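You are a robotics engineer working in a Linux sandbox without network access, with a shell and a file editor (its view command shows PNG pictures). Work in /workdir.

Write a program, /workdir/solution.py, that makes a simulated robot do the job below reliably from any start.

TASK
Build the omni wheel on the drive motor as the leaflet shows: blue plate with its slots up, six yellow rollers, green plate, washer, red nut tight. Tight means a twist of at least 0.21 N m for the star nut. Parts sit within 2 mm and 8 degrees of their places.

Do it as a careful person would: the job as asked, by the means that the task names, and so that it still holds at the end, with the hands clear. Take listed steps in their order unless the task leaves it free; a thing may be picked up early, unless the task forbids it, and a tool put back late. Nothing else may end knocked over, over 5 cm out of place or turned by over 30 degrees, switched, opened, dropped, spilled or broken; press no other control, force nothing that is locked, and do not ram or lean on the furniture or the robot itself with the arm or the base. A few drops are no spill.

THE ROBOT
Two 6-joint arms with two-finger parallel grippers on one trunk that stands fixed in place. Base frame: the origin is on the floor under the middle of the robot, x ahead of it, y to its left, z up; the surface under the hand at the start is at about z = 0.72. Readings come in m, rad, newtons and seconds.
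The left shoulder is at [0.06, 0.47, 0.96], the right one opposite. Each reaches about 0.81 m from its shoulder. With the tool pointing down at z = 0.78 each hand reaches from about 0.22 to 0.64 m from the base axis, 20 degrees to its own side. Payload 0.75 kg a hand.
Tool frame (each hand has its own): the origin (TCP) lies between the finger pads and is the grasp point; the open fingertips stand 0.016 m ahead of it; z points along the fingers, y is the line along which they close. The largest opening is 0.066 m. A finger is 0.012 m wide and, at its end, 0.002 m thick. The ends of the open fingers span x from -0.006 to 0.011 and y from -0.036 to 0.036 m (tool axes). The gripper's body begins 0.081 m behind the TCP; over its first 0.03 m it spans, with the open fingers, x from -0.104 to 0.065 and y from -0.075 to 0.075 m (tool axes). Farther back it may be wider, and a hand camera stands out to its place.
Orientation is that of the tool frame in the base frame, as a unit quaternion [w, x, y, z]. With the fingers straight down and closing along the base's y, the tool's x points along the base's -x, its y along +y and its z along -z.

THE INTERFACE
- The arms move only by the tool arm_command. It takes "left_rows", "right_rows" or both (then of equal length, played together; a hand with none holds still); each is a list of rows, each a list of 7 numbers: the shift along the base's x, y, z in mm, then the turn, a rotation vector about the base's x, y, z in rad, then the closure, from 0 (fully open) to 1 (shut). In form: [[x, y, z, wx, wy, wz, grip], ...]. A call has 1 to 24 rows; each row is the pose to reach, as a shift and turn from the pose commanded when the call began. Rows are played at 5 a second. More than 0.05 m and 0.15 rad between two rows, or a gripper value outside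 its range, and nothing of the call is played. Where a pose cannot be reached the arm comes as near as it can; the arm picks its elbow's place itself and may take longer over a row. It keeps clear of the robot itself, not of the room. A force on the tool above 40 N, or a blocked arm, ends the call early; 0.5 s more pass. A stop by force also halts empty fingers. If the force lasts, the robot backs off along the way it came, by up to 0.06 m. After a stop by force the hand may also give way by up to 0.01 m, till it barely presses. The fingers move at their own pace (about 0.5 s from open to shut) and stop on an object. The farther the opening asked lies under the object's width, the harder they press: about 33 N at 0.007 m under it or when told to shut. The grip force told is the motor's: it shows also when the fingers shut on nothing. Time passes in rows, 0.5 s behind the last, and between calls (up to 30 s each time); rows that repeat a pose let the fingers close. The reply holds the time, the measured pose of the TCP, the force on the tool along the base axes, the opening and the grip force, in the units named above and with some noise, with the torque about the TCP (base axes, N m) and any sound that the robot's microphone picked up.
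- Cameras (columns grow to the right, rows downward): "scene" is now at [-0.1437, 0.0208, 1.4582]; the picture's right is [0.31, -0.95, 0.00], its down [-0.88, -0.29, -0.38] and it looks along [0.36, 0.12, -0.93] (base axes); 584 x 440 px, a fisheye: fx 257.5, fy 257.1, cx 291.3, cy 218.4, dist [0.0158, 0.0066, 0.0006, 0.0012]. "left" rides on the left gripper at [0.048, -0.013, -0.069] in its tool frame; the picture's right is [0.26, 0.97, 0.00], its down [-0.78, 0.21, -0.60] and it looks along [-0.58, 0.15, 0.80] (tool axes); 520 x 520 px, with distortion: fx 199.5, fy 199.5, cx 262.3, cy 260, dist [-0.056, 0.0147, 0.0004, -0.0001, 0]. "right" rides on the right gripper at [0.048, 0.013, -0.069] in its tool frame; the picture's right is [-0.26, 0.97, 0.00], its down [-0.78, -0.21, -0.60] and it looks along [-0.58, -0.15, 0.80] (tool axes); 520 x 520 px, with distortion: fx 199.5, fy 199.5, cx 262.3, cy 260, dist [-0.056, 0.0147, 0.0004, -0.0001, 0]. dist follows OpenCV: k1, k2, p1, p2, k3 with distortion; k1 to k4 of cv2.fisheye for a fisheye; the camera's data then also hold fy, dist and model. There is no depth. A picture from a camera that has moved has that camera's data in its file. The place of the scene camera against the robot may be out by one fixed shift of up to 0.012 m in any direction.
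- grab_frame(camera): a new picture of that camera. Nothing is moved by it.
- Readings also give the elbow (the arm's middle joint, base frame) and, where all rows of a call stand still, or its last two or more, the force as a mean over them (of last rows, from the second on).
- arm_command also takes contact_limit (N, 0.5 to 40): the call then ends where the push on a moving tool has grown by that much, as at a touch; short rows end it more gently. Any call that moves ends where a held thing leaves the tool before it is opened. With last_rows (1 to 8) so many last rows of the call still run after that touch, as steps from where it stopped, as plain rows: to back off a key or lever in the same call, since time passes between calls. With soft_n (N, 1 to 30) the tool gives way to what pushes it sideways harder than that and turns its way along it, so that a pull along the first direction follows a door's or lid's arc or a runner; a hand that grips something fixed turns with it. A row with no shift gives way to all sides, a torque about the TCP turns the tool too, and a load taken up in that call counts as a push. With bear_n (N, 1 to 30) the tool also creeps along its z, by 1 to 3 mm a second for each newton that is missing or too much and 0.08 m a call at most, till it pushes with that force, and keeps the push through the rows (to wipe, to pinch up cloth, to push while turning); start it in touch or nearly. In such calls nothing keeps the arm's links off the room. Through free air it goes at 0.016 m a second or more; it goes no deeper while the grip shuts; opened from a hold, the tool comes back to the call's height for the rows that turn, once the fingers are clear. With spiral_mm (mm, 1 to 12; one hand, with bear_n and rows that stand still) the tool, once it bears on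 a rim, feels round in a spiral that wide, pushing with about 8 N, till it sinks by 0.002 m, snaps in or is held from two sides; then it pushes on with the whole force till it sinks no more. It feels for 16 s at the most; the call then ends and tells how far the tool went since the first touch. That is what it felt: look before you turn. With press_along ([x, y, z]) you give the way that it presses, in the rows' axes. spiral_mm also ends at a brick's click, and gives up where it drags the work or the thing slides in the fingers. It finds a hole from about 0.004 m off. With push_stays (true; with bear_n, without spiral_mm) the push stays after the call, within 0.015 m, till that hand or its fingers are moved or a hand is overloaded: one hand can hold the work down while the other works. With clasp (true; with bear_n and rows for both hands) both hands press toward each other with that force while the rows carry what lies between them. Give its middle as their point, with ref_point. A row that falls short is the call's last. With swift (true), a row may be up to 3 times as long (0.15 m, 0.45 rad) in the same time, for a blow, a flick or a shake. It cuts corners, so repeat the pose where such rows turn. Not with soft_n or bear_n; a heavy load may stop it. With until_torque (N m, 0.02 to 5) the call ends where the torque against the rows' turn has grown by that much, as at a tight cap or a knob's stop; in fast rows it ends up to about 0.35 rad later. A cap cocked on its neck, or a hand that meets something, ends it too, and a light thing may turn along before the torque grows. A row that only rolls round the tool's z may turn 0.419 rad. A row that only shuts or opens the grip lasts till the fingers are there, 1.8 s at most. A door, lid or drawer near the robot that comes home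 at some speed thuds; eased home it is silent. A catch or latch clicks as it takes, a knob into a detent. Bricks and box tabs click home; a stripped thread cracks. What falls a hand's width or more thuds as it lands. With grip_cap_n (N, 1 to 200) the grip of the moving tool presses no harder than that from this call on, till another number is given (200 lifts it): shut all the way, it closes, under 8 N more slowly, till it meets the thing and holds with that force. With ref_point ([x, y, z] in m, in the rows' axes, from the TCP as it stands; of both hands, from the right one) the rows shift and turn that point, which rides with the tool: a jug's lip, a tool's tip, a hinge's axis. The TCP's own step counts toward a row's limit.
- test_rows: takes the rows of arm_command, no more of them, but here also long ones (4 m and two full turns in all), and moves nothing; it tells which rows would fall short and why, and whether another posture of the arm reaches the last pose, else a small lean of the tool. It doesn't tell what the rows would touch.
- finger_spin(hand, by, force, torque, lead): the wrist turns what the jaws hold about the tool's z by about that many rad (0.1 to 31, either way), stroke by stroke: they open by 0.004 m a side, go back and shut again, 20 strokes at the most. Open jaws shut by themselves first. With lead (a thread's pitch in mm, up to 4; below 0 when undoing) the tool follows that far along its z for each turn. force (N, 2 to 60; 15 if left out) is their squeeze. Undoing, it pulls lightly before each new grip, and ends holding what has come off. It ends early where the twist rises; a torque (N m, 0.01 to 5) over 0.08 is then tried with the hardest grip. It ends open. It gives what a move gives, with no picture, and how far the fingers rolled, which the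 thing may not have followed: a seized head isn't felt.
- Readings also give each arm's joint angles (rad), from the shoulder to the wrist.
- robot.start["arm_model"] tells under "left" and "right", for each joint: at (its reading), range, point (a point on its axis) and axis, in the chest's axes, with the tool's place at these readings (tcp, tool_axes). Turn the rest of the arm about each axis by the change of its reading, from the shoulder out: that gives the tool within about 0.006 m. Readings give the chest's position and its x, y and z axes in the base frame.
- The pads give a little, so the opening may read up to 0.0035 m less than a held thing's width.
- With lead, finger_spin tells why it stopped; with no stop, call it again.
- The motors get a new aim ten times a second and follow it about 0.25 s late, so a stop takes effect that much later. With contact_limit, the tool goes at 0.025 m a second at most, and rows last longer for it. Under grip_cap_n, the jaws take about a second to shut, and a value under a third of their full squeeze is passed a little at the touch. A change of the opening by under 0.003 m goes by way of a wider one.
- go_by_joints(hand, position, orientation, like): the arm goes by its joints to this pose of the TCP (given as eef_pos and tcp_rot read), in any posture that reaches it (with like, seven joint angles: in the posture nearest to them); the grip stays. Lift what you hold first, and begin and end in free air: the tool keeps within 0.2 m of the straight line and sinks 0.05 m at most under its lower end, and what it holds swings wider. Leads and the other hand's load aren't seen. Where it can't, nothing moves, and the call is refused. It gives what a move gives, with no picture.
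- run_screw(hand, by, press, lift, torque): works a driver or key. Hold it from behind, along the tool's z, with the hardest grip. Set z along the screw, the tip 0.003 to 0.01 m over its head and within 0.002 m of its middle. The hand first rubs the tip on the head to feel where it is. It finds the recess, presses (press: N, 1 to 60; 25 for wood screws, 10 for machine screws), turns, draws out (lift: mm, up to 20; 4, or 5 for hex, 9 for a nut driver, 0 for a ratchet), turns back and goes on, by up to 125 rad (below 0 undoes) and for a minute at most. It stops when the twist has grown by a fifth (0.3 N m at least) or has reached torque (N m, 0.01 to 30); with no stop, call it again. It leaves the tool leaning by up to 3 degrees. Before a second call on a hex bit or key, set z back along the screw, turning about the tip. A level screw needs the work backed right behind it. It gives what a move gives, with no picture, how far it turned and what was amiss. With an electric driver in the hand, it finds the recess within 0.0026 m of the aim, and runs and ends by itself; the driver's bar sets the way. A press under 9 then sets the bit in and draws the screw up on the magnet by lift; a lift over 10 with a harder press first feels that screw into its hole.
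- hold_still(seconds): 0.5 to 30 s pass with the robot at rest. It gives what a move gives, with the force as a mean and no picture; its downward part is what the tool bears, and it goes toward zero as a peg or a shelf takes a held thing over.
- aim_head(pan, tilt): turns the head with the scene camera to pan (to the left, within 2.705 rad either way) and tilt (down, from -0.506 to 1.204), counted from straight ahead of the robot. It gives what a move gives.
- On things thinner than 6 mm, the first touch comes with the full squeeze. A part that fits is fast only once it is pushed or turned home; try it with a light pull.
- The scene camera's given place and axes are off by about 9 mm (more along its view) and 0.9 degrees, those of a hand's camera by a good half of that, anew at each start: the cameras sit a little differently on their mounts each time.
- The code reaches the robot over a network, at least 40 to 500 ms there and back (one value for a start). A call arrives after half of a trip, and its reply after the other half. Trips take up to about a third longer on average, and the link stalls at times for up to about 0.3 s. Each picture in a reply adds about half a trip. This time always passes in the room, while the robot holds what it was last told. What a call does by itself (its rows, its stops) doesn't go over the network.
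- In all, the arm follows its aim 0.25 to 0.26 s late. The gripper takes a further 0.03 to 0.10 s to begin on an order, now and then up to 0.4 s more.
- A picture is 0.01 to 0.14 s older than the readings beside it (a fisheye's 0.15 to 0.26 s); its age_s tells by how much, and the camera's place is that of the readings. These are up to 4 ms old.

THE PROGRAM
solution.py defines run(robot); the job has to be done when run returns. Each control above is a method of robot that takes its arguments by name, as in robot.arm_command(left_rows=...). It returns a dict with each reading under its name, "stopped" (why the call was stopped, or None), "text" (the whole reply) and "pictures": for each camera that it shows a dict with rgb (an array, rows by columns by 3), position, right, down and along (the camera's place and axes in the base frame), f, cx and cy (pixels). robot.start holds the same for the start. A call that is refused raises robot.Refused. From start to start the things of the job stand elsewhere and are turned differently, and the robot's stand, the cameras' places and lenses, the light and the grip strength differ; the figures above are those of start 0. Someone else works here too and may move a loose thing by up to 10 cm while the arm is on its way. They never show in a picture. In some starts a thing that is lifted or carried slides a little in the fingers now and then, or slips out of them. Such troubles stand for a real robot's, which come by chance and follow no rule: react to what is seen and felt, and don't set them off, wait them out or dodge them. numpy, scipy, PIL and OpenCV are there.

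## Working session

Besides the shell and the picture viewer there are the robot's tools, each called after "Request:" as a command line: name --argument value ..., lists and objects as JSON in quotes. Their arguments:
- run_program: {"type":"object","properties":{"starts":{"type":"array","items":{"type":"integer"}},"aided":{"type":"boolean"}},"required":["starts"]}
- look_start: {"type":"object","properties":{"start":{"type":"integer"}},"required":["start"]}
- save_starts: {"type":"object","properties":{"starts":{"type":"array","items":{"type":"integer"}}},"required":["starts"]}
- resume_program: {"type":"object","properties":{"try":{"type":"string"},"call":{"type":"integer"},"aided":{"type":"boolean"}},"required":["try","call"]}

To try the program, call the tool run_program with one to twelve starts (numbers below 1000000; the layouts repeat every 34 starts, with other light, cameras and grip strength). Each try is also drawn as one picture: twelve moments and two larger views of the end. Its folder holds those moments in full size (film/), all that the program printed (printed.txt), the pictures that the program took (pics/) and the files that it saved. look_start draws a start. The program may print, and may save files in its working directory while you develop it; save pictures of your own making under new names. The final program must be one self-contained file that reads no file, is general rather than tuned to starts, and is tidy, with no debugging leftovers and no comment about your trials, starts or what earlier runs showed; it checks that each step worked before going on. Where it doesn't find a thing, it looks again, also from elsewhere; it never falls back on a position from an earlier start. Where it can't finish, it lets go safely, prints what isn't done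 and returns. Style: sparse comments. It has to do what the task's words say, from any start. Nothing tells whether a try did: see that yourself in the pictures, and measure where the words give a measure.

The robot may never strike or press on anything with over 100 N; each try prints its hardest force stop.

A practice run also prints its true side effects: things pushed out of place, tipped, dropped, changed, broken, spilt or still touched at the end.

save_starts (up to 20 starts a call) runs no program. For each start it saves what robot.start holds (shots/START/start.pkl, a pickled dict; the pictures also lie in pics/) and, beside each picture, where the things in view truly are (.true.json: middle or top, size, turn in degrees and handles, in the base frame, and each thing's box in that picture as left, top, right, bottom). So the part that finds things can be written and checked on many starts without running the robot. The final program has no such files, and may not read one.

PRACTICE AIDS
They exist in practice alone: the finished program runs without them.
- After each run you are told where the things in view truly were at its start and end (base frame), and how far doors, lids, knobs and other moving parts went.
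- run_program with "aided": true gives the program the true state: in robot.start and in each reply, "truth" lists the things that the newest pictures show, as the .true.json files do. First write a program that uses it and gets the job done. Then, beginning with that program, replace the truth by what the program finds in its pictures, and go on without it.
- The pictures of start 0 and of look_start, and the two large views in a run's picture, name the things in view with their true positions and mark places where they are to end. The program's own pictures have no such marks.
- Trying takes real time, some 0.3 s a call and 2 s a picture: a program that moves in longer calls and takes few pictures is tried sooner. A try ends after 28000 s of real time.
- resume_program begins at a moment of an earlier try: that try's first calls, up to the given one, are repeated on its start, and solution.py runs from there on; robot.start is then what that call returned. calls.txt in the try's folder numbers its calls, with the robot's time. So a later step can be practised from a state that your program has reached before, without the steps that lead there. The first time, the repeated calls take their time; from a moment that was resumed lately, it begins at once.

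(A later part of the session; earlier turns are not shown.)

```bash
cd /workdir && cat src/g_room.py src/h_gauge.py src/i_scene.py
```

```text
# ---------------------------------------------------------------- keeping clear

def lattice(xs, ys, zs, pad):
    return np.array([[x, y, z, pad] for x in xs for y in ys for z in zs]) * MM


def finger_points():
    rows = [lattice([25], [8, 26], [-51], 4)]
    for h in (0, 2, 4, 7, 10, 14, 18, 23, 29, 36, 44, 54, 66, 78):
        (x0, y0, z), *_, (x1, y1, _) = finger_section(min(h, 60))
        rows.append(lattice(np.linspace(x0, x1, 5), np.linspace(y0, y1, 2 + h // 20), [16.16 - h], 0.05 * h))
    return np.vstack(rows)


# Rows of x, y, z and a radius, in the tool's frame.
FINGER = finger_points()
GRIPPER = np.vstack([lattice([-16, 16], np.linspace(-69, 69, 11), [-82, -102], 15),
                     lattice([-40, -60], [-15, 15], [-110, -125], 15),
                     lattice([-80], [-16, 0, 16], [-87, -125], 15),
                     lattice([-98], [-16, 0, 16], [-96, -112], 15),
                     lattice([35, 56], [-13, 13], [-72, -85], 17),
                     lattice([0], [0], [-125, -150, -175, -200], 45)])

LEAFLET_FACE = pose((-0.096, 0, 0), ry(0.505))
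# Wall, window sill and leaflet, from the place on the table under the leaflet's middle.
FURNITURE = Shape([box((98, -1500, -500), (600, 1500, 1500)), box((38, -570, 255), (300, 1500, 330)),
                   apply(LEAFLET_FACE, box((-3, -214, -20), (200, 214, 306)))], 1.0)
SLAB = Shape([box((-2000, -2000, -300), (2000, 2000, 0))], 1.0)
CRUISE = 30 * MM


def hand_points(opening, kind=None, T=None):
    """The hand as points, with a part of some kind held at pose T."""
    one = FINGER + [0, opening / 2, 0, 0]
    load = apply(T, kind.shape.points[::len(kind.shape.points) // 70]) if kind else np.zeros((0, 3))
    return np.vstack([GRIPPER, one, one * [1, -1, 1, 1], np.c_[load, np.zeros(len(load))]])


def arm_points(chain, q, hand):
    T, _, joints = chain.frames(q)
    fore = np.c_[np.linspace(joints[2], joints[3], 8), np.full(8, 0.04)]
    return np.vstack([np.c_[apply(T, hand[:, :3]), hand[:, 3]], fore])


def clearance(points, obstacles):
    """How far the points stay from the obstacles, pairs of shape and pose; 30 mm is as good as more."""
    rows = points.reshape(-1, 4)
    room = np.full(len(rows), 0.03)
    for shape, T in obstacles:
        near = np.linalg.norm(rows[:, :3] - T[:3, 3], axis=1) - rows[:, 3] < shape.size + 0.03
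        if near.any():
            room[near] = np.minimum(room[near], shape.depth(apply(inv(T), rows[near, :3])) - rows[near, 3])
    return room.reshape(points.shape[:-1]).min(-1)


def route(chain, q0, q1, hand, obstacles, room=0.014):
    """Joint angles to pass on a clear way from q0 to q1, or None."""
    obstacles = obstacles + [(SLAB, pose(UP * (TABLE + CRUISE)))]
    ends = [(points, clearance(points, obstacles)) for points in (arm_points(chain, q, hand) for q in (q0, q1))]

    def drawn_back(q, back, up):
        T = chain.fk(q)
        inward = unit((chain.shoulder - T[:3, 3]) * [1, 1, 0])
        return chain.ik(shifted(T, up * UP + back * inward))

    def clear(a, b):
        n = 2 + int(np.abs(b - a) @ [60, 60, 40, 20, 20, 10])
        points = np.array([arm_points(chain, q, hand) for q in np.linspace(a, b, n)])
        # Close to either end the way may be as narrow as it is there.
        need = room
        for end, slack in ends:
            away = np.linalg.norm(points[:, :, :3] - end[:, :3], axis=-1).max(1)
            need = np.minimum(need, min(slack, room) - 0.001 + 0.1 * away)
        return (clearance(points, obstacles) >= need).all()

    offs = [(0, 0), (0, 0.03), (0.03, 0.05), (0.0, 0.08), (0.06, 0.08), (0.05, 0.14), (0.12, 0.06), (0.12, 0.14),
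            (0.2, 0.17)]
    stops = []
    for q in (q0, q1):
        near = [(np.hypot(*off), drawn_back(q, *off) if any(off) else q) for off in offs]
        stops.append([(cost, s) for cost, s in near if cost == 0 or chain.ease(s) > -0.05 and clear(q, s)])
    for _, a, b in sorted(((c0 + c1, a, b) for c0, a in stops[0] for c1, b in stops[1]), key=lambda w: w[0]):
        if clear(a, b):
            return [a, b, q1]
    return None


def easiest(arm, poses, hand, obstacles, rise=0.0, most_lean=43 * DEG):
    """The strain and the index of the least awkward of some poses of the tool, each reached from above."""
    ranked = []
    for i, T in enumerate(poses):
        lean = np.arccos(np.clip(-T[2, 2], -1, 1))
        if lean < most_lean:
            qs = [arm.true.ik(shifted(T, s * rise * UP)) for s in ((0, 0.15, 0.45, 1) if rise else (0,))]
            ease = min(map(arm.chain.ease, qs))
            if ease > 0.08:
                ranked.append((2 * lean ** 2 + 0.25 / ease, i, qs))
    best = (np.inf, None)
    for strain, i, qs in sorted(ranked):
        if strain >= best[0]:
            break
        points = np.array([arm_points(arm.true, q, hand) for q in qs])
        # Boards and things not yet seen are lower than this.
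        body = (points[0, :len(GRIPPER)] @ [0, 0, 1, -1]).min() - TABLE - 0.018
        room = min(clearance(points, obstacles).min(), body)
        if room > 0.3 * MM and points[0, :, 2].min() > TABLE - 0.5 * MM:
            best = min(best, (strain + 0.003 / (room + 0.001), i))
    return best


# ---------------------------------------------------------------- where things truly are

class Thing:
    """A part at pose T: in the base frame, or in the tool's frame of the arm that holds it."""

    def __init__(self, kind, T):
        self.kind, self.T, self.holder = kind, T, None

    def place(self):
        return self.holder.tool() @ self.T if self.holder else self.T


class Gauge:
    """A Kalman filter over the poses of things and the errors of the arms.

    An arm's errors are its joints' offsets, its camera's mount and its stand."""

    ERRORS = np.array([12, 8, 8, 45, 30, 45] + [5, 5, 5, 7, 7, 7] + [4, 4, 2, 5, 5, 1]) * 1e-3
    WANDER = np.array([1, 1.5, 1.5, 2, 2, 2]) * 1e-3

    def __init__(self, arms):
        self.arms, self.things = list(arms), []
        self.P = np.diag(np.tile(self.ERRORS, len(self.arms)) ** 2)
        self.lens = {arm.name: arm.mount for arm in self.arms}
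        self.seen_at = {arm.name: arm.q for arm in self.arms}

    def slot(self, thing):
        first = 18 * len(self.arms) + 6 * self.things.index(thing)
        return slice(first, first + 6)

    def forget(self, thing):
        if thing in self.things:
            keep = np.delete(np.arange(len(self.P)), self.slot(thing))
            self.P = self.P[np.ix_(keep, keep)]
            self.things.remove(thing)

    def expect(self, thing, spread, along=np.zeros(3)):
        """Starts a thing afresh, with these standard deviations in mm and mrad, and one more along a line."""
        self.forget(thing)
        self.things.append(thing)
        self.P = np.pad(self.P, (0, 6))
        self.P[-6:-3, -6:-3] = np.outer(along, along)
        self.loosen(thing, spread)

    def loosen(self, thing, spread):
        self.P[self.slot(thing), self.slot(thing)] += np.diag((np.array(spread) * 1e-3) ** 2)

    def tie(self, thing, other, spread):
        """Starts a thing afresh that sits on another."""
        self.expect(thing, spread)
        J = np.eye(len(self.P))
        J[self.slot(thing), self.slot(other)] = self.lever(other.T[:3, 3], thing.T[:3, 3])
        self.P = J @ self.P @ J.T

    @staticmethod
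    def lever(pivot, point):
        """How a shift and a turn about the pivot move a pose at the point."""
        return np.block([[np.eye(3), np.cross(np.eye(3), point - pivot).T], [np.zeros((3, 3)), np.eye(3)]])

    def camera(self, arm):
        return arm.tool() @ self.lens[arm.name]

    def take(self, arm, picture):
        view = View(picture)
        q = arm.chain.ik(view.T @ inv(arm.mount))
        arm.q = arm.q if q is None else q
        first = 18 * self.arms.index(arm)
        travel = np.abs(arm.q - self.seen_at[arm.name]).max()
        self.P[first:first + 6, first:first + 6] += np.diag(self.WANDER ** 2 * min(travel, 1.0) + 1e-4 ** 2)
        self.seen_at[arm.name] = arm.q
        view.arm, view.T = arm, self.camera(arm)
        view.fingers = fingers(arm.opening)
        return view

    def predict(self, arm, thing):
        """A thing's pose in the camera's frame, and its Jacobian; no thing means the fingers."""
        tool, axes, points = arm.true.frames(arm.q)
        camera = tool @ self.lens[arm.name]
        place = thing.place() if thing else tool
        at, first = place[:3, 3], 18 * self.arms.index(arm)
        from_tool = np.kron(np.eye(2), tool[:3, :3])
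        J = np.zeros((6, len(self.P)))
        J[:, first + 6:first + 12] = -self.lever(camera[:3, 3], at) @ from_tool
        if thing and thing.holder:
            J[:, self.slot(thing)] = from_tool
        elif thing:
            J[:, self.slot(thing)] = np.eye(6)
            J[:, first:first + 6] = -np.c_[np.cross(axes, at - points), axes].T
            J[:, first + 12:first + 18] = -self.lever(points[0], at)
        return inv(camera) @ place, np.kron(np.eye(2), camera[:3, :3].T) @ J

    def update(self, J, info, pull):
        gain = self.P @ J.T @ np.linalg.inv(np.eye(len(J)) + info @ J @ self.P @ J.T)
        step = gain @ pull
        self.P -= gain @ info @ J @ self.P
        self.P = (self.P + self.P.T) / 2
        for arm, d in zip(self.arms, step[:18 * len(self.arms)].reshape(-1, 18)):
            arm.true.offset = arm.true.offset + d[:6]
            self.lens[arm.name] = nudged(self.lens[arm.name], d[6:12])
            arm.true.shoulder = arm.true.shoulder + d[12:15]
            arm.true.stand = rot(d[15:]) @ arm.true.stand
        for thing in self.things:
            thing.T = nudged(thing.T, step[self.slot(thing)])

    def settle(self, thing, z, spread):
        """Takes in that a thing's origin is at the height z."""
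        J = np.eye(len(self.P))[self.slot(thing)][2:3]
        self.update(J, np.array([[spread ** -2]]), np.array([(z - thing.T[2, 3]) / spread ** 2]))

    def in_the_way(self, view, thing):
        """Shapes that may hide a thing, with their poses in the camera's frame."""
        back = inv(self.camera(view.arm))
        near = [t for t in self.things if t is not thing and (
            t.holder is view.arm or np.linalg.norm(t.place()[:2, 3] - thing.place()[:2, 3]) < 0.12)]
        return [(view.fingers, inv(self.lens[view.arm.name]))] + [(t.kind.shape, back @ t.place()) for t in near]

    def in_sight(self, view, thing):
        """The share of a thing's outline that nothing known hides."""
        T, shape = self.predict(view.arm, thing)[0], thing.kind.shape
        if T[2, 3] < 0.02 or np.linalg.norm(T[:3, 3]) > 0.3 or not view.inside(view.project(T[:3, 3]), 40):
            return 0.0
        return len(outline(view, shape, T, self.in_the_way(view, thing))[0]) / max(len(outline(view, shape, T)[0]), 1)

    def match(self, view, thing, turns=(0.0,)):
        """Fits a thing, or the fingers, around where it is expected, without taking the result in."""
        T, J = self.predict(view.arm, thing)
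        far = np.linalg.norm(T[:3, 3])
        shape, colour = (thing.kind.shape, thing.kind.colour) if thing else (view.fingers, None)
        others = self.in_the_way(view, thing) if thing else ()
        # What no picture tells better: the edges' bias, above all along the line of sight.
        floor = np.diag([(0.0006 * far) ** 2] * 3 + [0.003 ** 2] * 3)
        floor[:3, :3] += 0.004 ** 2 * np.outer(T[:3, 3], T[:3, 3])
        spread = J @ self.P @ J.T + floor
        across = np.eye(3) - np.outer(T[:3, 3], T[:3, 3]) / far ** 2
        blur = np.sqrt(np.linalg.eigvalsh(across @ spread[:3, :3] @ across)[-1]) * view.f[0] / far
        starts, spans = [T], (3, 2, 2)
        if thing is None and blur > 1:
            starts, spans = [shift_dark_shape(view, shape, T)], (5, 4, 3, 2, 2)
        elif blur > 1 or len(turns) > 1:
            up = view.T[2, :3]
            tries = [slide_outline(view, shape, nudged(T, np.r_[0, 0, 0, a * up]), colour, others, min(3 * blur + 1, 45))
                     for a in turns]
            starts, spans = [t for _, t in sorted(tries, key=lambda t: -t[0])[:3]], (5, 4, 3, 2, 2)
        firm = np.linalg.inv(spread)
        fit = max((fit_shape(view, shape, start, colour, others, (T, firm), spans) for start in starts),
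                  key=lambda f: f.share)
        d = gap(T, fit.T)
        soften = np.linalg.inv(np.eye(6) + fit.info @ floor)
        fit.J, fit.odd = J, d @ firm @ d
        fit.info, fit.pull = soften @ fit.info, soften @ (fit.info + firm) @ d
        L("fit", view, thing, fit, d, blur)
        return fit

    def measure(self, view, thing, share=0.55, turns=(0.0,)):
        """Looks for a thing where it is expected; says whether it was found there."""
        fit = self.match(view, thing, turns)
        if fit.share < share or fit.count < 7 or fit.odd > 40:
            return False
        self.update(fit.J, fit.info, fit.pull)
        view.T = self.camera(view.arm)
        return True


# ---------------------------------------------------------------- finding things

LEAFLET = Shape([box((0, -210, 0), (1, 210, 300))], 4 * MM, creases=True)
LEAFLET_ROOM = Shape([box((-2, -216, -2), (1, 216, 310))], 0.1)
# Coloured drawings on the leaflet: mm to the right of its middle, and up from its lower edge.
DRAWINGS = {"blue": [(-49, 216), (-18, 254)],
            "yellow": [(87, 254), (-194, 26), (-111, 26), (177, 60), (117, 60)],
            "green": [(152, 218), (186, 251), (-153, 22), (48, 95)],
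            "red": [(-16, 123), (-51, 91), (48, 113), (147, 60)]}
BESIDE_LEAFLET = np.array([-0.085, -0.287, 0])


def find_station(view):
    """The pose on the table under the leaflet's middle, and a score for it from 0 to 1."""
    spots = [(cv2.GaussianBlur(cv2.dilate(view.colour(name), np.ones((3, 3))), (0, 0), 1.5),
              apply(LEAFLET_FACE, np.array([(0, -u, v) for u, v in at]) * MM)) for name, at in DRAWINGS.items()]
    feet = np.stack(np.meshgrid(np.arange(0.3, 0.85, 0.008), np.arange(-0.5, 0.9, 0.008), [TABLE]), -1).reshape(-1, 1, 3)
    best = (0.0, None)
    for yaw in np.arange(-12, 13, 3) * DEG:
        score = sum(np.sqrt(view.sample(image, view.pixels(feet + at @ rz(yaw).T))).mean(1) for image, at in spots) / 4
        best = max(best, (score.max(), pose(feet[score.argmax(), 0], rz(yaw))), key=lambda b: b[0])
    score, station = best
    if station is None:
        return None, 0.0
    T = inv(view.T) @ station @ LEAFLET_FACE
    back = np.kron(np.eye(2), view.T[:3, :3].T)
    firm = back @ np.diag(np.array([0.03, 0.02, 0.02, 0.012, 0.012, 0.05]) ** -2) @ back.T
    station = view.T @ fit_shape(view, LEAFLET, T, None, (), (T, firm), (5, 4, 3, 2, 2)).T @ inv(LEAFLET_FACE)
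    return pose(station[:3, 3], rz(heading(station[:3, 0]))), score


def find_motor(view, station):
    """The motor's pose from the head's picture, and a score for it."""
    score, T = max((slide_outline(view, MOTOR.shape, inv(view.T) @ station @ pose(BESIDE_LEAFLET, rz(a * DEG)),
                                  None, (), 14) for a in range(-8, 9, 4)), key=lambda t: t[0])
    T = view.T @ T
    middle = view.on_level(view.pixels(apply(T, [[0, 0, 0.03]])), TABLE + 0.03)[0]
    return pose(np.r_[middle[:2], TABLE], rz(heading(T[:3, 0]))), score


def on_table(station, X, margin=0.0):
    x, y = np.moveaxis(apply(inv(station), X)[..., :2], -1, 0)
    return (x > -0.31 + margin) & (x < 0.105 - margin) & (y > -0.67 + margin) & (y < 0.25 - margin)


def sightings(view, kind, station, hidden=(), strength=0.45):
    """Middles of the patches of a part's colour that lie on the table, the most like it first.

    hidden holds shapes and their poses in the base frame, where patches don't count."""
    level = TABLE + kind.height / 2 + 0.004
    image = view.colour(kind.colour)
    v, u = np.nonzero(image > strength)
    rays = view.rays(np.c_[u, v])
    X = view.on_level(np.c_[u, v], level)
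    ok = on_table(station, X, -0.03)
    for shape, T in [(LEAFLET_ROOM, station @ LEAFLET_FACE), *hidden]:
        far = shape.reach_from_camera(inv(view.T) @ T, rays[ok])
        ok[ok] = far > np.linalg.norm(X[ok] - view.T[:3, 3], axis=1) + 0.004
    mask = np.zeros(image.shape, np.uint8)
    mask[v[ok], u[ok]] = 1
    labels = ndimage.label(cv2.dilate(mask, np.ones((3, 3))))[0][v[ok], u[ok]]
    X, found = X[ok], []
    # Each pixel's share of the area as seen from the front.
    area = ((X - view.T[:3, 3]) ** 2).sum(1) / view.f.prod() * (1 if view.fisheye else rays[ok, 2] ** 3)
    whole = min(1.7 * kind.radius ** 2, 2600 * MM ** 2)
    for label in np.unique(labels):
        points, size = X[labels == label], area[labels == label].sum() / whole
        if size < 0.15:
            continue
        count = int(np.clip(round(size + 0.1), 1, 6)) if kind is ROLLER else 1
        along = np.linalg.svd(points - points.mean(0), full_matrices=False)[2][0]
        for part in np.array_split(points[np.argsort(points @ along)], count):
            found.append((abs(np.log(size / count)), part.mean(0)))
    return [p for _, p in sorted(found, key=lambda f: f[0])]




def washer_sightings(view, station):
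    """Places on the table where the picture shows a ring of the washer's size, the clearest first."""
    step, found = 0.8 * MM, []
    g = np.arange(-0.16, 0.16, step)
    x, y = np.meshgrid(g[200 - 22:200 + 23], g[200 - 22:200 + 23])
    r = np.hypot(x, y)
    rings = [np.exp(-0.5 * ((r - radius) / (0.6 * MM)) ** 2) for radius in (WASHER.radius, 4.6 * MM)]
    rings = [(w / w.sum() * np.exp(-2j * np.arctan2(y, x))).astype(np.complex64) for w in rings]
    for level in TABLE + np.array([5, 15, 24]) * MM:
        X = view.on_level(view.size * [0.5, 0.38], level) + np.dstack([*np.meshgrid(g, g), np.zeros((len(g),) * 2)])
        uv = view.pixels(X)
        image = cv2.GaussianBlur(np.log(view.sample(view.rgb, uv) + 30), (0, 0), 0.9)
        dy, dx = np.gradient(image, axis=(0, 1))
        # Edge directions doubled, so that dark on light counts as light on dark does.
        edges = ((dx + 1j * dy) ** 2).sum(-1)
        edges = (edges / (np.abs(edges) + 0.04 ** 2)).astype(np.complex64)
        outer, inner = (cv2.filter2D(edges.real, -1, w.real) - cv2.filter2D(edges.imag, -1, w.imag) for w in rings)
        score = np.minimum(outer, inner) * view.inside(uv, 10) * on_table(station, X)
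        peaks = np.argwhere((score == ndimage.maximum_filter(score, 25)) & (score > 0.2))
        found += [(score[i, j] + outer[i, j], X[i, j] - WASHER.height / 2 * UP) for i, j in peaks]
    L("rings", [(round(float(s), 2), p.round(3)) for s, p in sorted(found, key=lambda f: -f[0])[:6]])
    return [p for _, p in sorted(found, key=lambda f: -f[0])[:4]]
```

```bash
cd /workdir && cat src/k_job.py
```

```text
# ---------------------------------------------------------------- the job

HOVER = 38 * MM
RELAY = 25.0


class Trouble(Exception):
    """A step didn't work out."""


class Seat:
    """A place for a part: the pose T on a base thing, or in the base frame.

    On the way down the robot looks at the heights in looks, and feels at those in probes whether the
    part still follows. The fingers stay above the height floor, counted like these from the seat."""

    def __init__(self, base, T, looks, probes=(), floor=-100):
        self.base, self.T, self.floor = base, T, floor * MM
        self.looks, self.probes = np.array(looks) * MM, np.array(probes) * MM

    def place(self):
        return self.base.T @ self.T if self.base else self.T

    def tool(self, grip, up=0.0):
        """The tool's pose, grip being that in the part's frame."""
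        place = self.place()
        T = place @ grip
        lowest = apply(T, TIP)[2] - TIP_HALF * abs(T[2, 0]) - 0.015 * abs(T[2, 1])
        return shifted(T, max(up, place[2, 3] + self.floor + 0.6 * MM - lowest) * UP)


class Job:
    def __init__(self, robot):
        self.robot = robot
        self.arms = [Arm(robot, name) for name in HANDS]
        self.gauge = Gauge(self.arms)
        self.station = self.motor = self.active = None
        self.head_shift = np.zeros(3)
        self.margin = 0.02
        self.tuned, self.loose, self.built, self.leads = [], [], [], {}

    # ------------------------------------------------------------ getting about

    def obstacles(self, *without):
        return [(FURNITURE, self.station)] + [(t.kind.shape, t.T) for t in self.gauge.things
                                              if not t.holder and t not in without]

    def hand(self, arm, margin=0.0):
        load = (arm.held.kind, arm.held.T) if arm.held else ()
        return hand_points(arm.opening, *load) + [0, 0, 0, margin + self.margin]

    @staticmethod
    def home(arm):
        return arm.chain.ik(pose((0.27, arm.chain.shoulder[1], 1.0), facing(0)))

    def travel(self, arm, q):
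        if self.active is not arm:
            self.park()
        self.active = arm
        way = route(arm.true, arm.q, q, self.hand(arm), self.obstacles())
        if way is None:
            raise Trouble("there is no clear way")
        arm.follow([s for a, b in zip([arm.q] + way, way) if a is not b for s in arm.divide(a, b, 0.04)])

    def park(self):
        if self.active:
            self.travel(self.active, self.home(self.active))
        self.active = None

    def nearest(self, p):
        return min(self.arms, key=lambda arm: max(np.linalg.norm((p - arm.true.shoulder)[:2]), 0.55)
                   - 0.02 * (arm is self.active))

    # ------------------------------------------------------------ looking

    def picture(self, arm):
        return self.gauge.take(arm, self.robot.grab_frame(camera=arm.name)["pictures"][arm.name])

    def look_at(self, arm, p, distance=0.11, swing=0.0):
        """A picture of the point p, taken about that far from the fingers."""
        toward = heading(p - arm.true.shoulder)
        for yaws, farther in (([swing], 0), ([swing / 2], 0), ([0, -0.5, 0.5], 0), ([0, -0.5, 0.5], 0.04), ([0], 0.1)):
            turns = [facing(toward + yaw, lean) for yaw in yaws for lean in np.arange(0, 1.01, 0.125)]
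            poses = [pose(p - R[:, 2] * (distance + farther), R) for R in turns]
            _, i = easiest(arm, poses, self.hand(arm, 0.008), self.obstacles(), most_lean=1.05)
            if i is not None:
                self.travel(arm, arm.angles(poses[i]))
                return self.picture(arm)
        raise Trouble("a place is out of sight")

    def overview(self, strength=0.45):
        """Looks over the table with the head and notes where parts seem to lie."""
        self.park()
        view = View(self.robot.grab_frame(camera="scene")["pictures"]["scene"])
        if self.station is None:
            station, score = find_station(view)
            if score < 0.3:
                raise Trouble("the leaflet is not in sight")
            self.head_shift = (TABLE - station[2, 3]) * UP
            self.station = shifted(station, self.head_shift)
        view.T = shifted(view.T, self.head_shift)
        if self.motor is None:
            self.motor = Thing(MOTOR, find_motor(view, self.station)[0])
            self.gauge.expect(self.motor, [16, 16, 2, 2, 2, 60])
        self.leads = {kind: sightings(view, kind, self.station, (), strength) for kind in (BLUE, ROLLER, GREEN, NUT)}
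        L("leads", {kind.name: np.round(p, 3).tolist() for kind, p in self.leads.items()})

    def tune(self, arm):
        """Learns an arm's errors from several looks at the motor."""
        if arm in self.tuned:
            return
        if arm.opening < 0.05:
            arm.jaws(arm.WIDE)
        seen = 0
        for distance, swing in ((0.15, 0.0), (0.11, 0.8), (0.11, -0.8), (0.2, 0.4), (0.2, -0.4), (0.13, 0.0)):
            guess = self.motor.T
            view = self.look_at(arm, guess[:3, 3] + 0.06 * UP, distance, swing)
            if self.gauge.measure(view, self.motor, 0.5):
                seen += 1
                if self.margin:
                    shift = (self.motor.T - guess)[:3, 3] * [1, 1, 0]
                    self.head_shift, self.station = self.head_shift + shift, shifted(self.station, shift)
                    self.leads = {kind: [p + shift for p in points] for kind, points in self.leads.items()}
                    self.margin *= seen < 2
            if seen == 3:
                self.tuned.append(arm)
                return
        raise Trouble("the motor can't be made out")

    def find_again(self, view, thing):
        """Measures a thing that may have shifted a little."""
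        gauge = self.gauge
        gauge.loosen(thing, [0.4, 0.4, 0.4, 12, 12, 12])
        if gauge.measure(view, thing):
            return True
        gauge.loosen(thing, [3, 3, 3, 120, 120, 120])
        return gauge.measure(view, thing, 0.6, wrap(thing.kind.turns, thing.kind.period or 1))

    def drop(self, thing):
        self.gauge.forget(thing)
        self.loose = [t for t in self.loose if t is not thing]

    def spot(self, view, washer=False):
        """Takes in all loose parts that a hand's picture shows well."""
        for thing in self.loose:
            if self.gauge.in_sight(view, thing) > 0.7 and not self.find_again(view, thing):
                self.drop(thing)
        for kind in (BLUE, GREEN, NUT, ROLLER) + (WASHER,) * washer:
            hidden = [(view.fingers, view.arm.tool())] + [(t.kind.shape, t.T) for t in self.gauge.things]
            for p in washer_sightings(view, self.station) if kind is WASHER else sightings(view, kind, self.station, hidden):
                sight = p - view.T[:3, 3]
                thing = Thing(kind, pose(p + (kind.rest - kind.height / 2) * UP))
                if np.linalg.norm(sight) > 0.33 or self.overlaps(thing):
                    continue
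                lean = 120 if kind is ROLLER else 30
                self.gauge.expect(thing, [3, 3, 3, lean, lean, 200], 0.011 * sight / sight[2])
                if self.gauge.measure(view, thing, 0.8 if kind is WASHER else 0.65, kind.turns) and not self.overlaps(thing):
                    self.loose.append(thing)
                    L("spotted", thing)
                else:
                    self.gauge.forget(thing)

    def overlaps(self, thing):
        return any(np.linalg.norm((t.T - thing.T)[:3, 3]) < t.kind.radius
                   for t in self.loose + self.built if t is not thing)

    def lying(self, kind):
        return [t for t in self.loose if t.kind is kind]

    def follow_leads(self, kind, wanted):
        leads = self.leads.setdefault(kind, [])
        while leads and len(self.lying(kind)) < wanted:
            p = leads.pop(0)
            if all(np.linalg.norm((t.T[:3, 3] - p)[:2]) > 0.02 for t in self.lying(kind)):
                self.inspect(p, kind)

    def inspect(self, p, kind, distance=0.12):
        arm = self.nearest(p)
        self.tune(arm)
        arm.jaws(arm.WIDE)
        self.spot(self.look_at(arm, p, distance), kind in (BLUE, WASHER) and not self.lying(WASHER))

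    def search(self, kind, wanted):
        """Looks for loose parts of a kind, ever more widely as long as none is known."""
        self.follow_leads(kind, wanted)
        for strength in (0.45, 0.15):
            if not self.lying(kind) and kind.colour:
                self.overview(strength)
                self.follow_leads(kind, wanted)
        sweep = apply(self.station, [(x, y, 0) for y in np.arange(-0.58, 0.2, 0.15) for x in (-0.22, -0.03)])
        for p in sweep:
            if self.lying(kind):
                return
            try:
                self.inspect(p, kind, 0.17)
            except Trouble:
                continue
        if not self.lying(kind):
            raise Trouble(f"no {kind.name} is to be seen")

    # ------------------------------------------------------------ planning

    def taking(self, arm, thing, grip):
        """The strain of a grip on a thing, and the best pose of the tool for it in the thing's frame."""
        ways = [twin @ grip.T for twin in thing.kind.twins]
        strain, i = easiest(arm, [thing.T @ T for T in ways], hand_points(grip.opening), self.obstacles(thing), HOVER)
        return strain, None if i is None else ways[i]

    def placing(self, arm, seat, kind, grip, held):
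        """The same for setting down a part on which the tool has the pose held; gives the part's turn."""
        hand = hand_points(grip.width + 5 * MM)
        poses = [seat.tool(twin @ held) for twin in kind.twins]
        strain, i = easiest(arm, poses, hand, self.obstacles(seat.base if kind is not NUT else None), seat.looks[0])
        return strain, None if i is None else kind.twins[i]

    def choose(self, things, seats):
        """The arm, thing, grip and seat to go on with."""
        kind = things[0].kind
        best = np.full((len(things), len(seats)), 1e3)
        ways = {}
        for arm in self.arms:
            for grip in kind.grips:
                take = [self.taking(arm, thing, grip)[0] for thing in things]
                if min(take) == np.inf:
                    continue
                put = [self.placing(arm, seat, kind, grip, grip.T)[0] if grip.final else np.inf for seat in seats]
                strain = np.add.outer(take, np.minimum(put, RELAY)) + 0.3 * (arm is not self.active)
                ways.update({(i, j): (arm, things[i], grip, seats[j]) for i, j in np.argwhere(strain < best)})
                best = np.minimum(best, strain)
        pairs = [pair for pair in zip(*linear_sum_assignment(best)) if pair in ways]
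        L("choose", best.round(1).tolist())
        if not pairs:
            raise Trouble(f"the {kind.name} is out of reach")

        def urgency(pair):
            arm, thing, _, seat = ways[pair]
            astray = thing.T[2, 3] > TABLE + 0.05
            return astray, best[pair] < RELAY, arm is self.active, np.linalg.norm(seat.place()[:3, 3] - arm.true.shoulder)

        return ways[max(pairs, key=urgency)]

    # ------------------------------------------------------------ handling

    def fetch(self, arm, thing, grip):
        self.tune(arm)
        arm.jaws(grip.opening)
        for _ in range(4):
            _, way = self.taking(arm, thing, grip)
            if way is None:
                raise Trouble(f"the {thing.kind.name} can't be gripped that way")
            above = shifted(thing.T @ way, HOVER * UP)
            if np.abs(gap(arm.tool(), above) / np.repeat([0.004, 0.2], 3)).max() > 1:
                self.travel(arm, arm.angles(above))
            elif _:
                break
            self.look_for(arm, thing)
        else:
            raise Trouble(f"the {thing.kind.name} doesn't lie still")
        brink = grip.depth + 2 * MM
        arm.glide(shifted(thing.T @ way, brink * UP))
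        self.look_for(arm, thing)
        arm.trim(shifted(thing.T @ way, brink * UP), 0.8 * MM)
        arm.glide(thing.T @ way, 0.005)
        arm.trim(thing.T @ way, 0.5 * MM)
        L("at grip", mmdeg(gap(arm.tool() @ pose(TIP), thing.T @ way @ pose(TIP))))
        arm.jaws(0)
        L("closed", arm.opening, arm.squeeze)
        if not -5 * MM < arm.opening - grip.width < 2 * MM:
            arm.jaws(grip.opening)
            raise Trouble(f"the grip on the {thing.kind.name} failed")
        self.drop(thing)
        thing.T = inv(arm.tool()) @ thing.T
        thing.T[1, 3] = 0
        thing.holder, arm.held, arm.grip = arm, thing, grip
        self.gauge.expect(thing, [1, 0.4, 1, 30, 60, 30])
        arm.glide(shifted(arm.tool(), HOVER * UP), free=False)
        self.look_down(arm)

    def look_for(self, arm, thing):
        view = self.picture(arm)
        if not self.find_again(view, thing):
            self.lose(thing)
            raise Trouble(f"the {thing.kind.name} is no longer where it was")
        L("seen", thing)

    def lose(self, thing):
        p = thing.place()[:3, 3]
        self.drop(thing)
        self.leads.setdefault(thing.kind, []).insert(0, np.r_[p[:2], TABLE + 0.01])

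    def look_down(self, arm, seat=None):
        """Measures the part in the hand and what it is to go on."""
        view = self.picture(arm)
        if not self.find_again(view, arm.held):
            raise Trouble(f"the {arm.held.kind.name} can't be made out in the hand")
        L("held", mmdeg(gap(pose(), arm.held.T @ arm.grip.T)), arm.held)
        if seat and seat.base:
            self.gauge.measure(view, self.motor, 0.45)
            if seat.base is not self.motor and not self.find_again(view, seat.base):
                raise Trouble(f"the {seat.base.kind.name} can't be made out")

    def lower(self, arm, seat, twin):
        """Takes the part in the hand down to its seat."""
        thing = arm.held

        def aim(up):
            return seat.tool(twin @ inv(thing.T), up)

        self.travel(arm, arm.angles(aim(seat.looks[0])))
        for up in seat.looks:
            if up != seat.looks[0]:
                arm.glide(aim(up), 0.008)
            for _ in range(3):
                self.look_down(arm, seat)
                off = gap(arm.tool() @ thing.T, aim(up) @ thing.T)
                L("off", up, mmdeg(off))
                arm.trim(aim(up), (0.25 if up == seat.looks[-1] else 1) * MM)
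                if np.linalg.norm(off[:3]) < 2.5 * MM and np.linalg.norm(off[3:]) < 0.04:
                    break
        for up in (*seat.probes, 0):
            arm.glide(shifted(aim(up), -0.7 * MM * UP), 0.004, free=False)
            short = -gap(arm.tool() @ thing.T, aim(up) @ thing.T)
            L("probe", up, mmdeg(short))
            if short[2] > 1.5 * MM:
                raise Trouble(f"the {thing.kind.name} doesn't go down")

    def let_go(self, arm, seat):
        thing = arm.held
        arm.jaws(arm.grip.width + 5 * MM)
        thing.T, thing.holder, arm.held = thing.place(), None, None
        thing.T[2, 3] = seat.place()[2, 3]
        self.gauge.tie(thing, seat.base or self.motor, [1, 1, 2, 30, 30, 40])
        self.loose.append(thing)
        arm.glide(shifted(arm.tool(), max(seat.looks[0], HOVER) * UP), 0.008, free=False)
        arm.jaws(arm.WIDE)
        view = self.picture(arm)
        if seat.base and seat.base is not self.motor:
            self.find_again(view, seat.base)
        if not self.find_again(view, thing):
            self.lose(thing)
            raise Trouble(f"the {thing.kind.name} is not where it was set down")
        return thing

    @staticmethod
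    def sits(thing, seat):
        d = min((gap(seat.place() @ twin, thing.T) for twin in thing.kind.twins), key=lambda d: np.linalg.norm(d[3:]))
        L("sits", mmdeg(d), thing)
        return np.linalg.norm(d[:3]) < 1.9 * MM and np.linalg.norm(d[3:5]) < 0.11

    def mount(self, kind, seats):
        """Brings parts of a kind to these seats."""
        seats, seat = list(seats), None
        for _ in range(5 + 4 * len(seats)):
            L("checkpoint", self, kind, seats)
            if not seats:
                return
            try:
                arm = self.active
                if not (arm and arm.held):
                    self.search(kind, len(seats))
                    arm, thing, grip, seat = self.choose(self.lying(kind), seats)
                    L("plan", arm.name, thing, kind.grips.index(grip), seats.index(seat))
                    self.fetch(arm, thing, grip)
                    L("checkpoint", self, kind, seats)
                seat = seat or seats[0]
                _, twin = self.placing(arm, seat, kind, arm.grip, inv(arm.held.T)) if arm.grip.final else (0, None)
                if twin is None:
                    self.relay(arm, seats)
                    continue
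                self.lower(arm, seat, twin)
                thing = self.let_go(arm, seat)
                if not self.sits(thing, seat):
                    raise Trouble(f"the {kind.name} doesn't sit right")
                self.loose.remove(thing)
                self.built.append(thing)
                seats.remove(seat)
            except (Trouble, Interrupted) as trouble:
                L("trouble", trouble)
                self.recover()
        raise Trouble(f"the {kind.name} is not in its place")

    def relay(self, arm, seats):
        raise RuntimeError("relay")

    def recover(self):
        raise RuntimeError("recover")

    def begin(self):
        for arm in self.arms:
            self.gauge.measure(self.gauge.take(arm, self.robot.start["pictures"][arm.name]), None)
            arm.jump(arm.chain.fk(arm.q + [0, -0.15, 0.12, 0, 0.03, 0]))
            arm.follow(arm.divide(arm.q, self.home(arm), 0.045))
        self.robot.aim_head(pan=0, tilt=0.9)
        self.overview()

    def seats(self, kind):
        if kind is BLUE:
            return [Seat(self.motor, pose((COLLAR_TOP + BLUE.rest) * UP, rz(SIXTH / 2)), (56, 28), (20,))]
        plate = self.built[0]
        if kind is ROLLER:
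            return [Seat(plate, twin @ pose((POCKET, 0, -AXLE_DEPTH), rz(np.pi / 2)), (40, 15), (6,), AXLE_DEPTH / MM)
                    for twin in BLUE.twins]
        if kind is GREEN:
            return [Seat(plate, pose(), (46, 19), (12, 4))]
        return [Seat(self.motor, pose(HEX_TOP * UP), (34, 23), (16,), 0)]

    def build(self):
        self.begin()
        for kind in (BLUE, ROLLER, GREEN, WASHER):
            self.mount(kind, self.seats(kind))
```

```bash
cd /workdir && cat dev/xl.py dev/mk.sh dev/lib.py dev/fake.py
```

```text
import pickle,time,io,base64,zlib,traceback,os
np.set_printoptions(precision=4,suppress=True,linewidth=200)
_LOG=[]; _FITS=[]; _CALLS=[]; _REC=[None]
_NAMES={'blue plate':'slotted plate','roller':'wheel roller','green plate':'cover plate','washer':'thick washer','nut':'star nut'}
_MID={'blue plate':-4.0,'roller':0,'green plate':8,'washer':2.5,'nut':12.5}
def mmdeg(g): return np.round(g*[1e3,1e3,1e3,1/DEG,1/DEG,1/DEG],1).tolist()
def _show(x):
    if isinstance(x,Thing):
        T=x.place(); p=apply(T,[0,0,_MID.get(x.kind.name,0)*MM]); s=f"{x.kind.name}@{np.round(p*1e3,1).tolist()} yaw {heading(T[:3,0])/DEG:.1f} tilt {(np.arcsin(abs(T[2,0])) if x.kind is ROLLER else np.arccos(min(T[2,2],1)))/DEG:.1f}"
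        tr=[t for t in (_REC[0].truth or []) if t['name']==_NAMES.get(x.kind.name)]
        if tr:
            t=min(tr,key=lambda t:np.linalg.norm(t['centre']-p)); s+=f" | err {np.round((p-t['centre'])*1e3,1).tolist()} yaw {wrap(heading(T[:3,0])-t['yaw']*DEG,x.kind.period or 1e-9)/DEG:.1f} tilt {t['tilt']}"
        return s
    return str(x)
class _P(pickle.Pickler):
    def persistent_id(s,o):
        if o is _REC[0]: return 'robot'
        return s.names.get(id(o))
class _U(pickle.Unpickler):
    def persistent_load(s,n): return _REC[0] if n=='robot' else _named()[n]
def _named():
    d={k:v for k,v in globals().items() if isinstance(v,(Kind,Shape)) or (isinstance(v,type) and v.__module__==Job.__module__)}
    for k,v in list(d.items()):
        if isinstance(v,Kind): d.update({f'{k}.{i}':g for i,g in enumerate(v.grips)})
    return d
def _flush():
    open('log.txt','w').write('\n'.join(_LOG)+'\n'); pickle.dump((_FITS,_CALLS),open('log.pkl','wb'))
def L(*a):
    r=_REC[0]
    if a[0]=='fit':
        _,view,thing,fit,d,blur=a; name=thing.kind.name if thing else 'fingers'
        _FITS.append(dict(n=r.pic,cam=view.arm.name,name=name,T=fit.T,share=fit.share,count=fit.count,odd=fit.odd,blur=blur,d=d,opening=view.arm.opening,lens=r.job.gauge.lens[view.arm.name],camera=r.job.gauge.camera(view.arm),
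            others=[(t.kind.name,t.place()) for t in r.job.gauge.things if t is not thing]))
        _LOG.append(f"{r.n:4d}      fit#{len(_FITS)-1} {name} pic {r.pic} share {fit.share:.2f} n {fit.count:.0f} odd {fit.odd:.0f} blur {blur:.1f} d {mmdeg(d)}")
    elif a[0]=='checkpoint':
        b=io.BytesIO(); p=_P(b); p.names={id(v):k for k,v in _named().items()}
        for arm in a[1].arms: arm.reply={k:v for k,v in arm.reply.items() if k not in('pictures','truth')}
        p.dump(a[1:]); open(f'ck{r.n}.pkl','wb').write(b.getvalue()); _LOG.append(f'{r.n:4d} {r.clock:5.0f} checkpoint'); _flush()
    else: _LOG.append(f'{r.n:4d} {r.clock:5.0f} '+' '.join(map(_show,a)))
class Recorder:
    def __init__(s,robot,n=0): s._r=robot; s.start=robot.start; s.Refused=robot.Refused; s.n=n; s.pic=0; s.clock=robot.start.get('clock',0); s.truth=None
    def __getattr__(s,name):
        f=getattr(s._r,name)
        def call(**k):
            s.n+=1; r=f(**k); s.clock=r.get('clock',s.clock)
            if name=='grab_frame':
                s.pic=s.n
                if r.get('truth'): s.truth=r['truth']['things'] if isinstance(r['truth'],dict) else r['truth']
            _CALLS.append((s.n,name,k,{a:b for a,b in r.items() if a!='pictures'}))
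            if r.get('stopped'): L('STOPPED',r['stopped'])
            if 'sound' in r and r['sound']: L('SOUND',r['sound'])
            return r
        return call
def run(robot):
    t0=time.time(); r=_REC[0]=Recorder(robot,_RESUME[0] if _RESUME else 0)
    try:
        if _RESUME:
            state=_U(io.BytesIO(zlib.decompress(base64.b64decode(_RESUME[1])))).load(); r.job=state[0]; resume(*state)
        else:
            r.job=Job(r); main(r.job)
    except Exception:
        L(traceback.format_exc()); print(traceback.format_exc()[-160:])
    _flush(); print('real',round(time.time()-t0),'sim',round(r.clock),'calls',r.n)
def main(job): job.build()
def resume(job,kind,seats):
    job.mount(kind,seats); order=[BLUE,ROLLER,GREEN,WASHER]
    for kind in order[order.index(kind)+1:]: job.mount(kind,job.seats(kind))
# dev/mk.sh [exp.py|-] [runfolder call]
cd /workdir; cat $(ls src/*.py | grep -v z_run) dev/xl.py > solution.py
if [ -n "$1" ] && [ "$1" != "-" ]; then cat $1 >> solution.py; fi
if [ -n "$2" ]; then python3 -c "
import base64,zlib;print('_RESUME=($3,',base64.b64encode(zlib.compress(open('runs/$2/ck$3.pkl','rb').read())),')')" >> solution.py; else echo "_RESUME=None" >> solution.py; fi
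python3 -m py_compile solution.py; date
import os; os.environ['OPENBLAS_NUM_THREADS']='1'
from scipy.spatial import cKDTree
import glob,pickle,json,os,time,sys
def L(*a): pass
for _f in sorted(glob.glob('/workdir/src/*.py')): exec(compile(open(_f).read(),_f,'exec'))
np.set_printoptions(precision=4,suppress=True,linewidth=200)
def loadview(path):
    d=json.load(open(path[:-4]+'.json')); d['rgb']=cv2.imread(path)[:,:,::-1].copy(); return View(d)
def draw(view,items,r=None,size=520,centre=None,text=''):
    """items: (shape,T,creases,others)"""
    P=[]
    for it in items:
        idx,uv,n=outline(view,it[0],it[1],it[2] if len(it)>2 else ()); P.append(uv)
    A=P[0] if len(P[0]) else np.array([[0,0],[520,520.]])
    c=(A.min(0)+A.max(0))/2 if centre is None else np.array(centre,float); r=r or (A.max(0)-A.min(0)).max()/2*1.15+4
    s=size/2/r; M=np.array([[s,0,size/2-s*c[0]],[0,s,size/2-s*c[1]]])
    im=cv2.warpAffine(np.clip(view.rgb,0,255).astype(np.uint8)[:,:,::-1].copy(),M,(size,size),flags=cv2.INTER_CUBIC)
    for uv,col in zip(P,[(0,0,255),(255,0,255),(0,255,0),(255,255,0)]*9):
        for q in uv*s+M[:,2]: cv2.circle(im,(int(q[0]*8),int(q[1]*8)),6,col,-1,cv2.LINE_AA,3)
    cv2.putText(im,text,(4,16),0,0.5,(0,255,255),1)
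    return im
def sheet(ims,cols,out='/workdir/tmp/a.png'):
    ims=list(ims); H=max(i.shape[0] for i in ims);W=max(i.shape[1] for i in ims)
    ims=[cv2.copyMakeBorder(i,0,H-i.shape[0],0,W-i.shape[1],0) for i in ims]
    while len(ims)%cols: ims.append(ims[0]*0)
    cv2.imwrite(out,np.vstack([np.hstack(ims[i:i+cols]) for i in range(0,len(ims),cols)]))
def orthoim(view,T,z,half,res,img=None):
    g=np.arange(-half,half+1e-9,res); X,Y=np.meshgrid(g,-g)
    uv=view.project(apply(T,np.stack([X,Y,X*0+z],-1)*MM)).astype(np.float32)
    return cv2.remap(view.rgb if img is None else img,uv,None,cv2.INTER_CUBIC)
def truth(t):
    t=t['things'] if isinstance(t,dict) else t
    d={}
    for x in t: d.setdefault(x['name'],[]).append(x)
    return d
def tune(build,par,obs,colour,iters=4,free=None,spans=(4,2,2),verbose=True):
    """obs: list of [view,T,others]; par: dict. Joint fit of dimensions and poses."""
    names=free or list(par)
    for it in range(iters):
        S=build(**par); Sd=[build(**{**par,n:par[n]+0.25}) for n in names]
        key=lambda D:np.c_[D.points,2e-3*(D.n1+D.n2)]; Sd=[D.points[cKDTree(key(D)).query(key(S))[1]]-S.points for D in Sd]; Sd=[e-S.tangents*(e*S.tangents).sum(1)[:,None] for e in Sd]; Sd=[e*(np.linalg.norm(e,axis=1)<0.6e-3)[:,None] for e in Sd]
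        H=np.zeros((len(names),)*2); g=np.zeros(len(names)); sh=[]
        for o in obs:
            v=o[0]; oth=o[2] if len(o)>2 else ()
            f=fit_shape(v,S,o[1],colour,oth,spans=spans); o[1]=T=f.T; sh.append((f.share,f.count))
            idx,uv,n=outline(v,S,T,oth)
            if len(idx)<12: continue
            off,sure=colour_edges(v,colour,uv,n,2.5) if colour else plain_edges(v,uv,n,2.5)
            X=apply(T,S.points[idx]); slope=np.stack([((v.project(X+1e-5*e)-uv)*n).sum(1) for e in np.eye(3)],1)/1e-5
            J=np.c_[slope,np.cross(X-T[:3,3],slope)]; K=[]
            for e in Sd: K.append(((e[idx]@T[:3,:3].T)*slope).sum(1)/0.25)
            K=np.array(K).T; w=sure/(1+(off/0.9)**2)**2*np.minimum(S.lengths[idx]*v.f[0]/X[:,2],4)/4
            A=J.T@(J*w[:,None])+np.diag([1e2]*3+[1.]*3); B=J.T@(K*w[:,None]); Ai=np.linalg.inv(A)
            H+=K.T@(K*w[:,None])-B.T@Ai@B; g+=K.T@(w*off)-B.T@Ai@(J.T@(w*off))
        d=np.linalg.solve(H+np.eye(len(names))*2,g)
        for n,x in zip(names,d): par[n]+=float(np.clip(1.3*x,-1.5,1.5))
        if verbose: print(np.round(np.mean(sh,0),3),{k:round(x,2) for k,x in par.items()})
    return par
def run8(s):
    sh,_=pickle.load(open(f'/workdir/runs/008_start{s}/log.pkl','rb')); C=pickle.load(open(f'/workdir/tmp/cams{s}.pkl','rb')); T=truth(sh[0]['truth'])
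    l=T['wheel leaflet'][0]; S=pose([*l['centre'][:2],0.72],rz((l['yaw']+90)*DEG)); V=[]
    for i,o in enumerate(sh):
        v=View(o['pic']); v.read=v.T; v.T=C.get(i,v.T); v.tag=o['tag']; v.o=o; v.i=i; V.append(v)
    return V,T,S
def grid(im,half,res,step=10):
    im=np.clip(im,0,255).astype(np.uint8)[:,:,::-1].copy(); n=im.shape[0]
    for k in np.arange(-half//step*step,half+1,step):
        p=int(round((k+half)/res)); c=(0,255,255) if k else (0,0,255)
        cv2.line(im,(p,0),(p,6),c); cv2.line(im,(0,p),(6,p),c); cv2.line(im,(p,n-7),(p,n),c); cv2.line(im,(n-7,p),(n,p),c)
    return im
def joints(run,hand):
    """per arm_command: (n, clock, rows of commanded q, reached q)"""
    F,C=pickle.load(open(f'/workdir/runs/{run}/log.pkl','rb'))
    class R: pass
    r=R(); r.start=pickle.load(open(f"/workdir/shots/{int(run.split('start')[1])%34}/start.pkl",'rb')); a=Arm(r,hand); out=[]; T=None
    for n,name,k,rep in C:
        if name=='go_by_joints' and k['hand']==hand: T=pose(k['position'],Rotation.from_quat(np.roll(k['orientation'],-1)).as_matrix())
        if name=='arm_command' and hand+'_rows' in k and T is not None:
            rows=np.array(k[hand+'_rows']); P=[nudged(T,x[:6]*[1e-3,1e-3,1e-3,1,1,1]) for x in rows]; T=P[-1]; a.read(rep)
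            out.append((n,rep['clock'],np.array([a.chain.ik(p) for p in P]),a.q.copy(),rows,rep))
            if rep['stopped']: T=a.chain.fk(a.q)
    return a,out
# kinematic stand-in for the robot, to catch plain errors before a try
import pickle,json,sys,numpy as np,importlib.util,os
from scipy.spatial.transform import Rotation as Ro
spec=importlib.util.spec_from_file_location('sol','/workdir/solution.py'); S=importlib.util.module_from_spec(spec); spec.loader.exec_module(S)
class R:
    class Refused(Exception): pass
    def __init__(s,n):
        s.start=pickle.load(open(f'/workdir/shots/{n}/start.pkl','rb')); s.tr=json.load(open(f'/workdir/shots/{n}/pics/000_scene.true.json')); s.start['truth']=s.tr; s.r=dict(s.start); s.t=0;s.n=0
        s.ch={h:S.Chain(s.start['arm_model'][h],np.array(s.start['chest position'])) for h in('left','right')}
        s.T={h:s.ch[h].fk(np.array(s.r[h+'_joint angles'])[[0,1,3,4,5,6]]*s.ch[h].signs) for h in s.ch}
    def put(s,h,T):
        s.T[h]=T; s.r[h+'_joint angles']=np.insert(s.ch[h].ik(T)*s.ch[h].signs,2,0).tolist(); s.r['clock']=s.t; s.r['stopped']=None; return dict(s.r)
    def go_by_joints(s,hand,position,orientation): return s.put(hand,S.pose(position,Ro.from_quat(np.roll(orientation,-1)).as_matrix()))
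    def arm_command(s,**k):
        for h in s.ch:
            if h+'_rows' in k:
                r=np.array(k[h+'_rows']); d=np.diff(np.vstack([np.zeros(7),r]),axis=0); assert len(r)<=24 and np.linalg.norm(d[:,:3],axis=1).max()<50 and np.linalg.norm(d[:,3:6],axis=1).max()<0.15,d
                s.t+=0.2*len(r)+0.6; out=s.put(h,S.nudged(s.T[h],r[-1,:6]*[1e-3,1e-3,1e-3,1,1,1]))
        return out
    def aim_head(s,**k): return dict(s.r)
    def grab_frame(s,camera): s.n+=1; return dict(pictures=s.start['pictures'],truth=s.tr)
os.chdir('/workdir/tmp')
for n in sys.argv[1:]:
    S._LOG.clear(); S._SHOTS.clear(); r=R(n); S.run(r); print('\n'.join(S._LOG)); print('sim',r.t,'pics',r.n)
```

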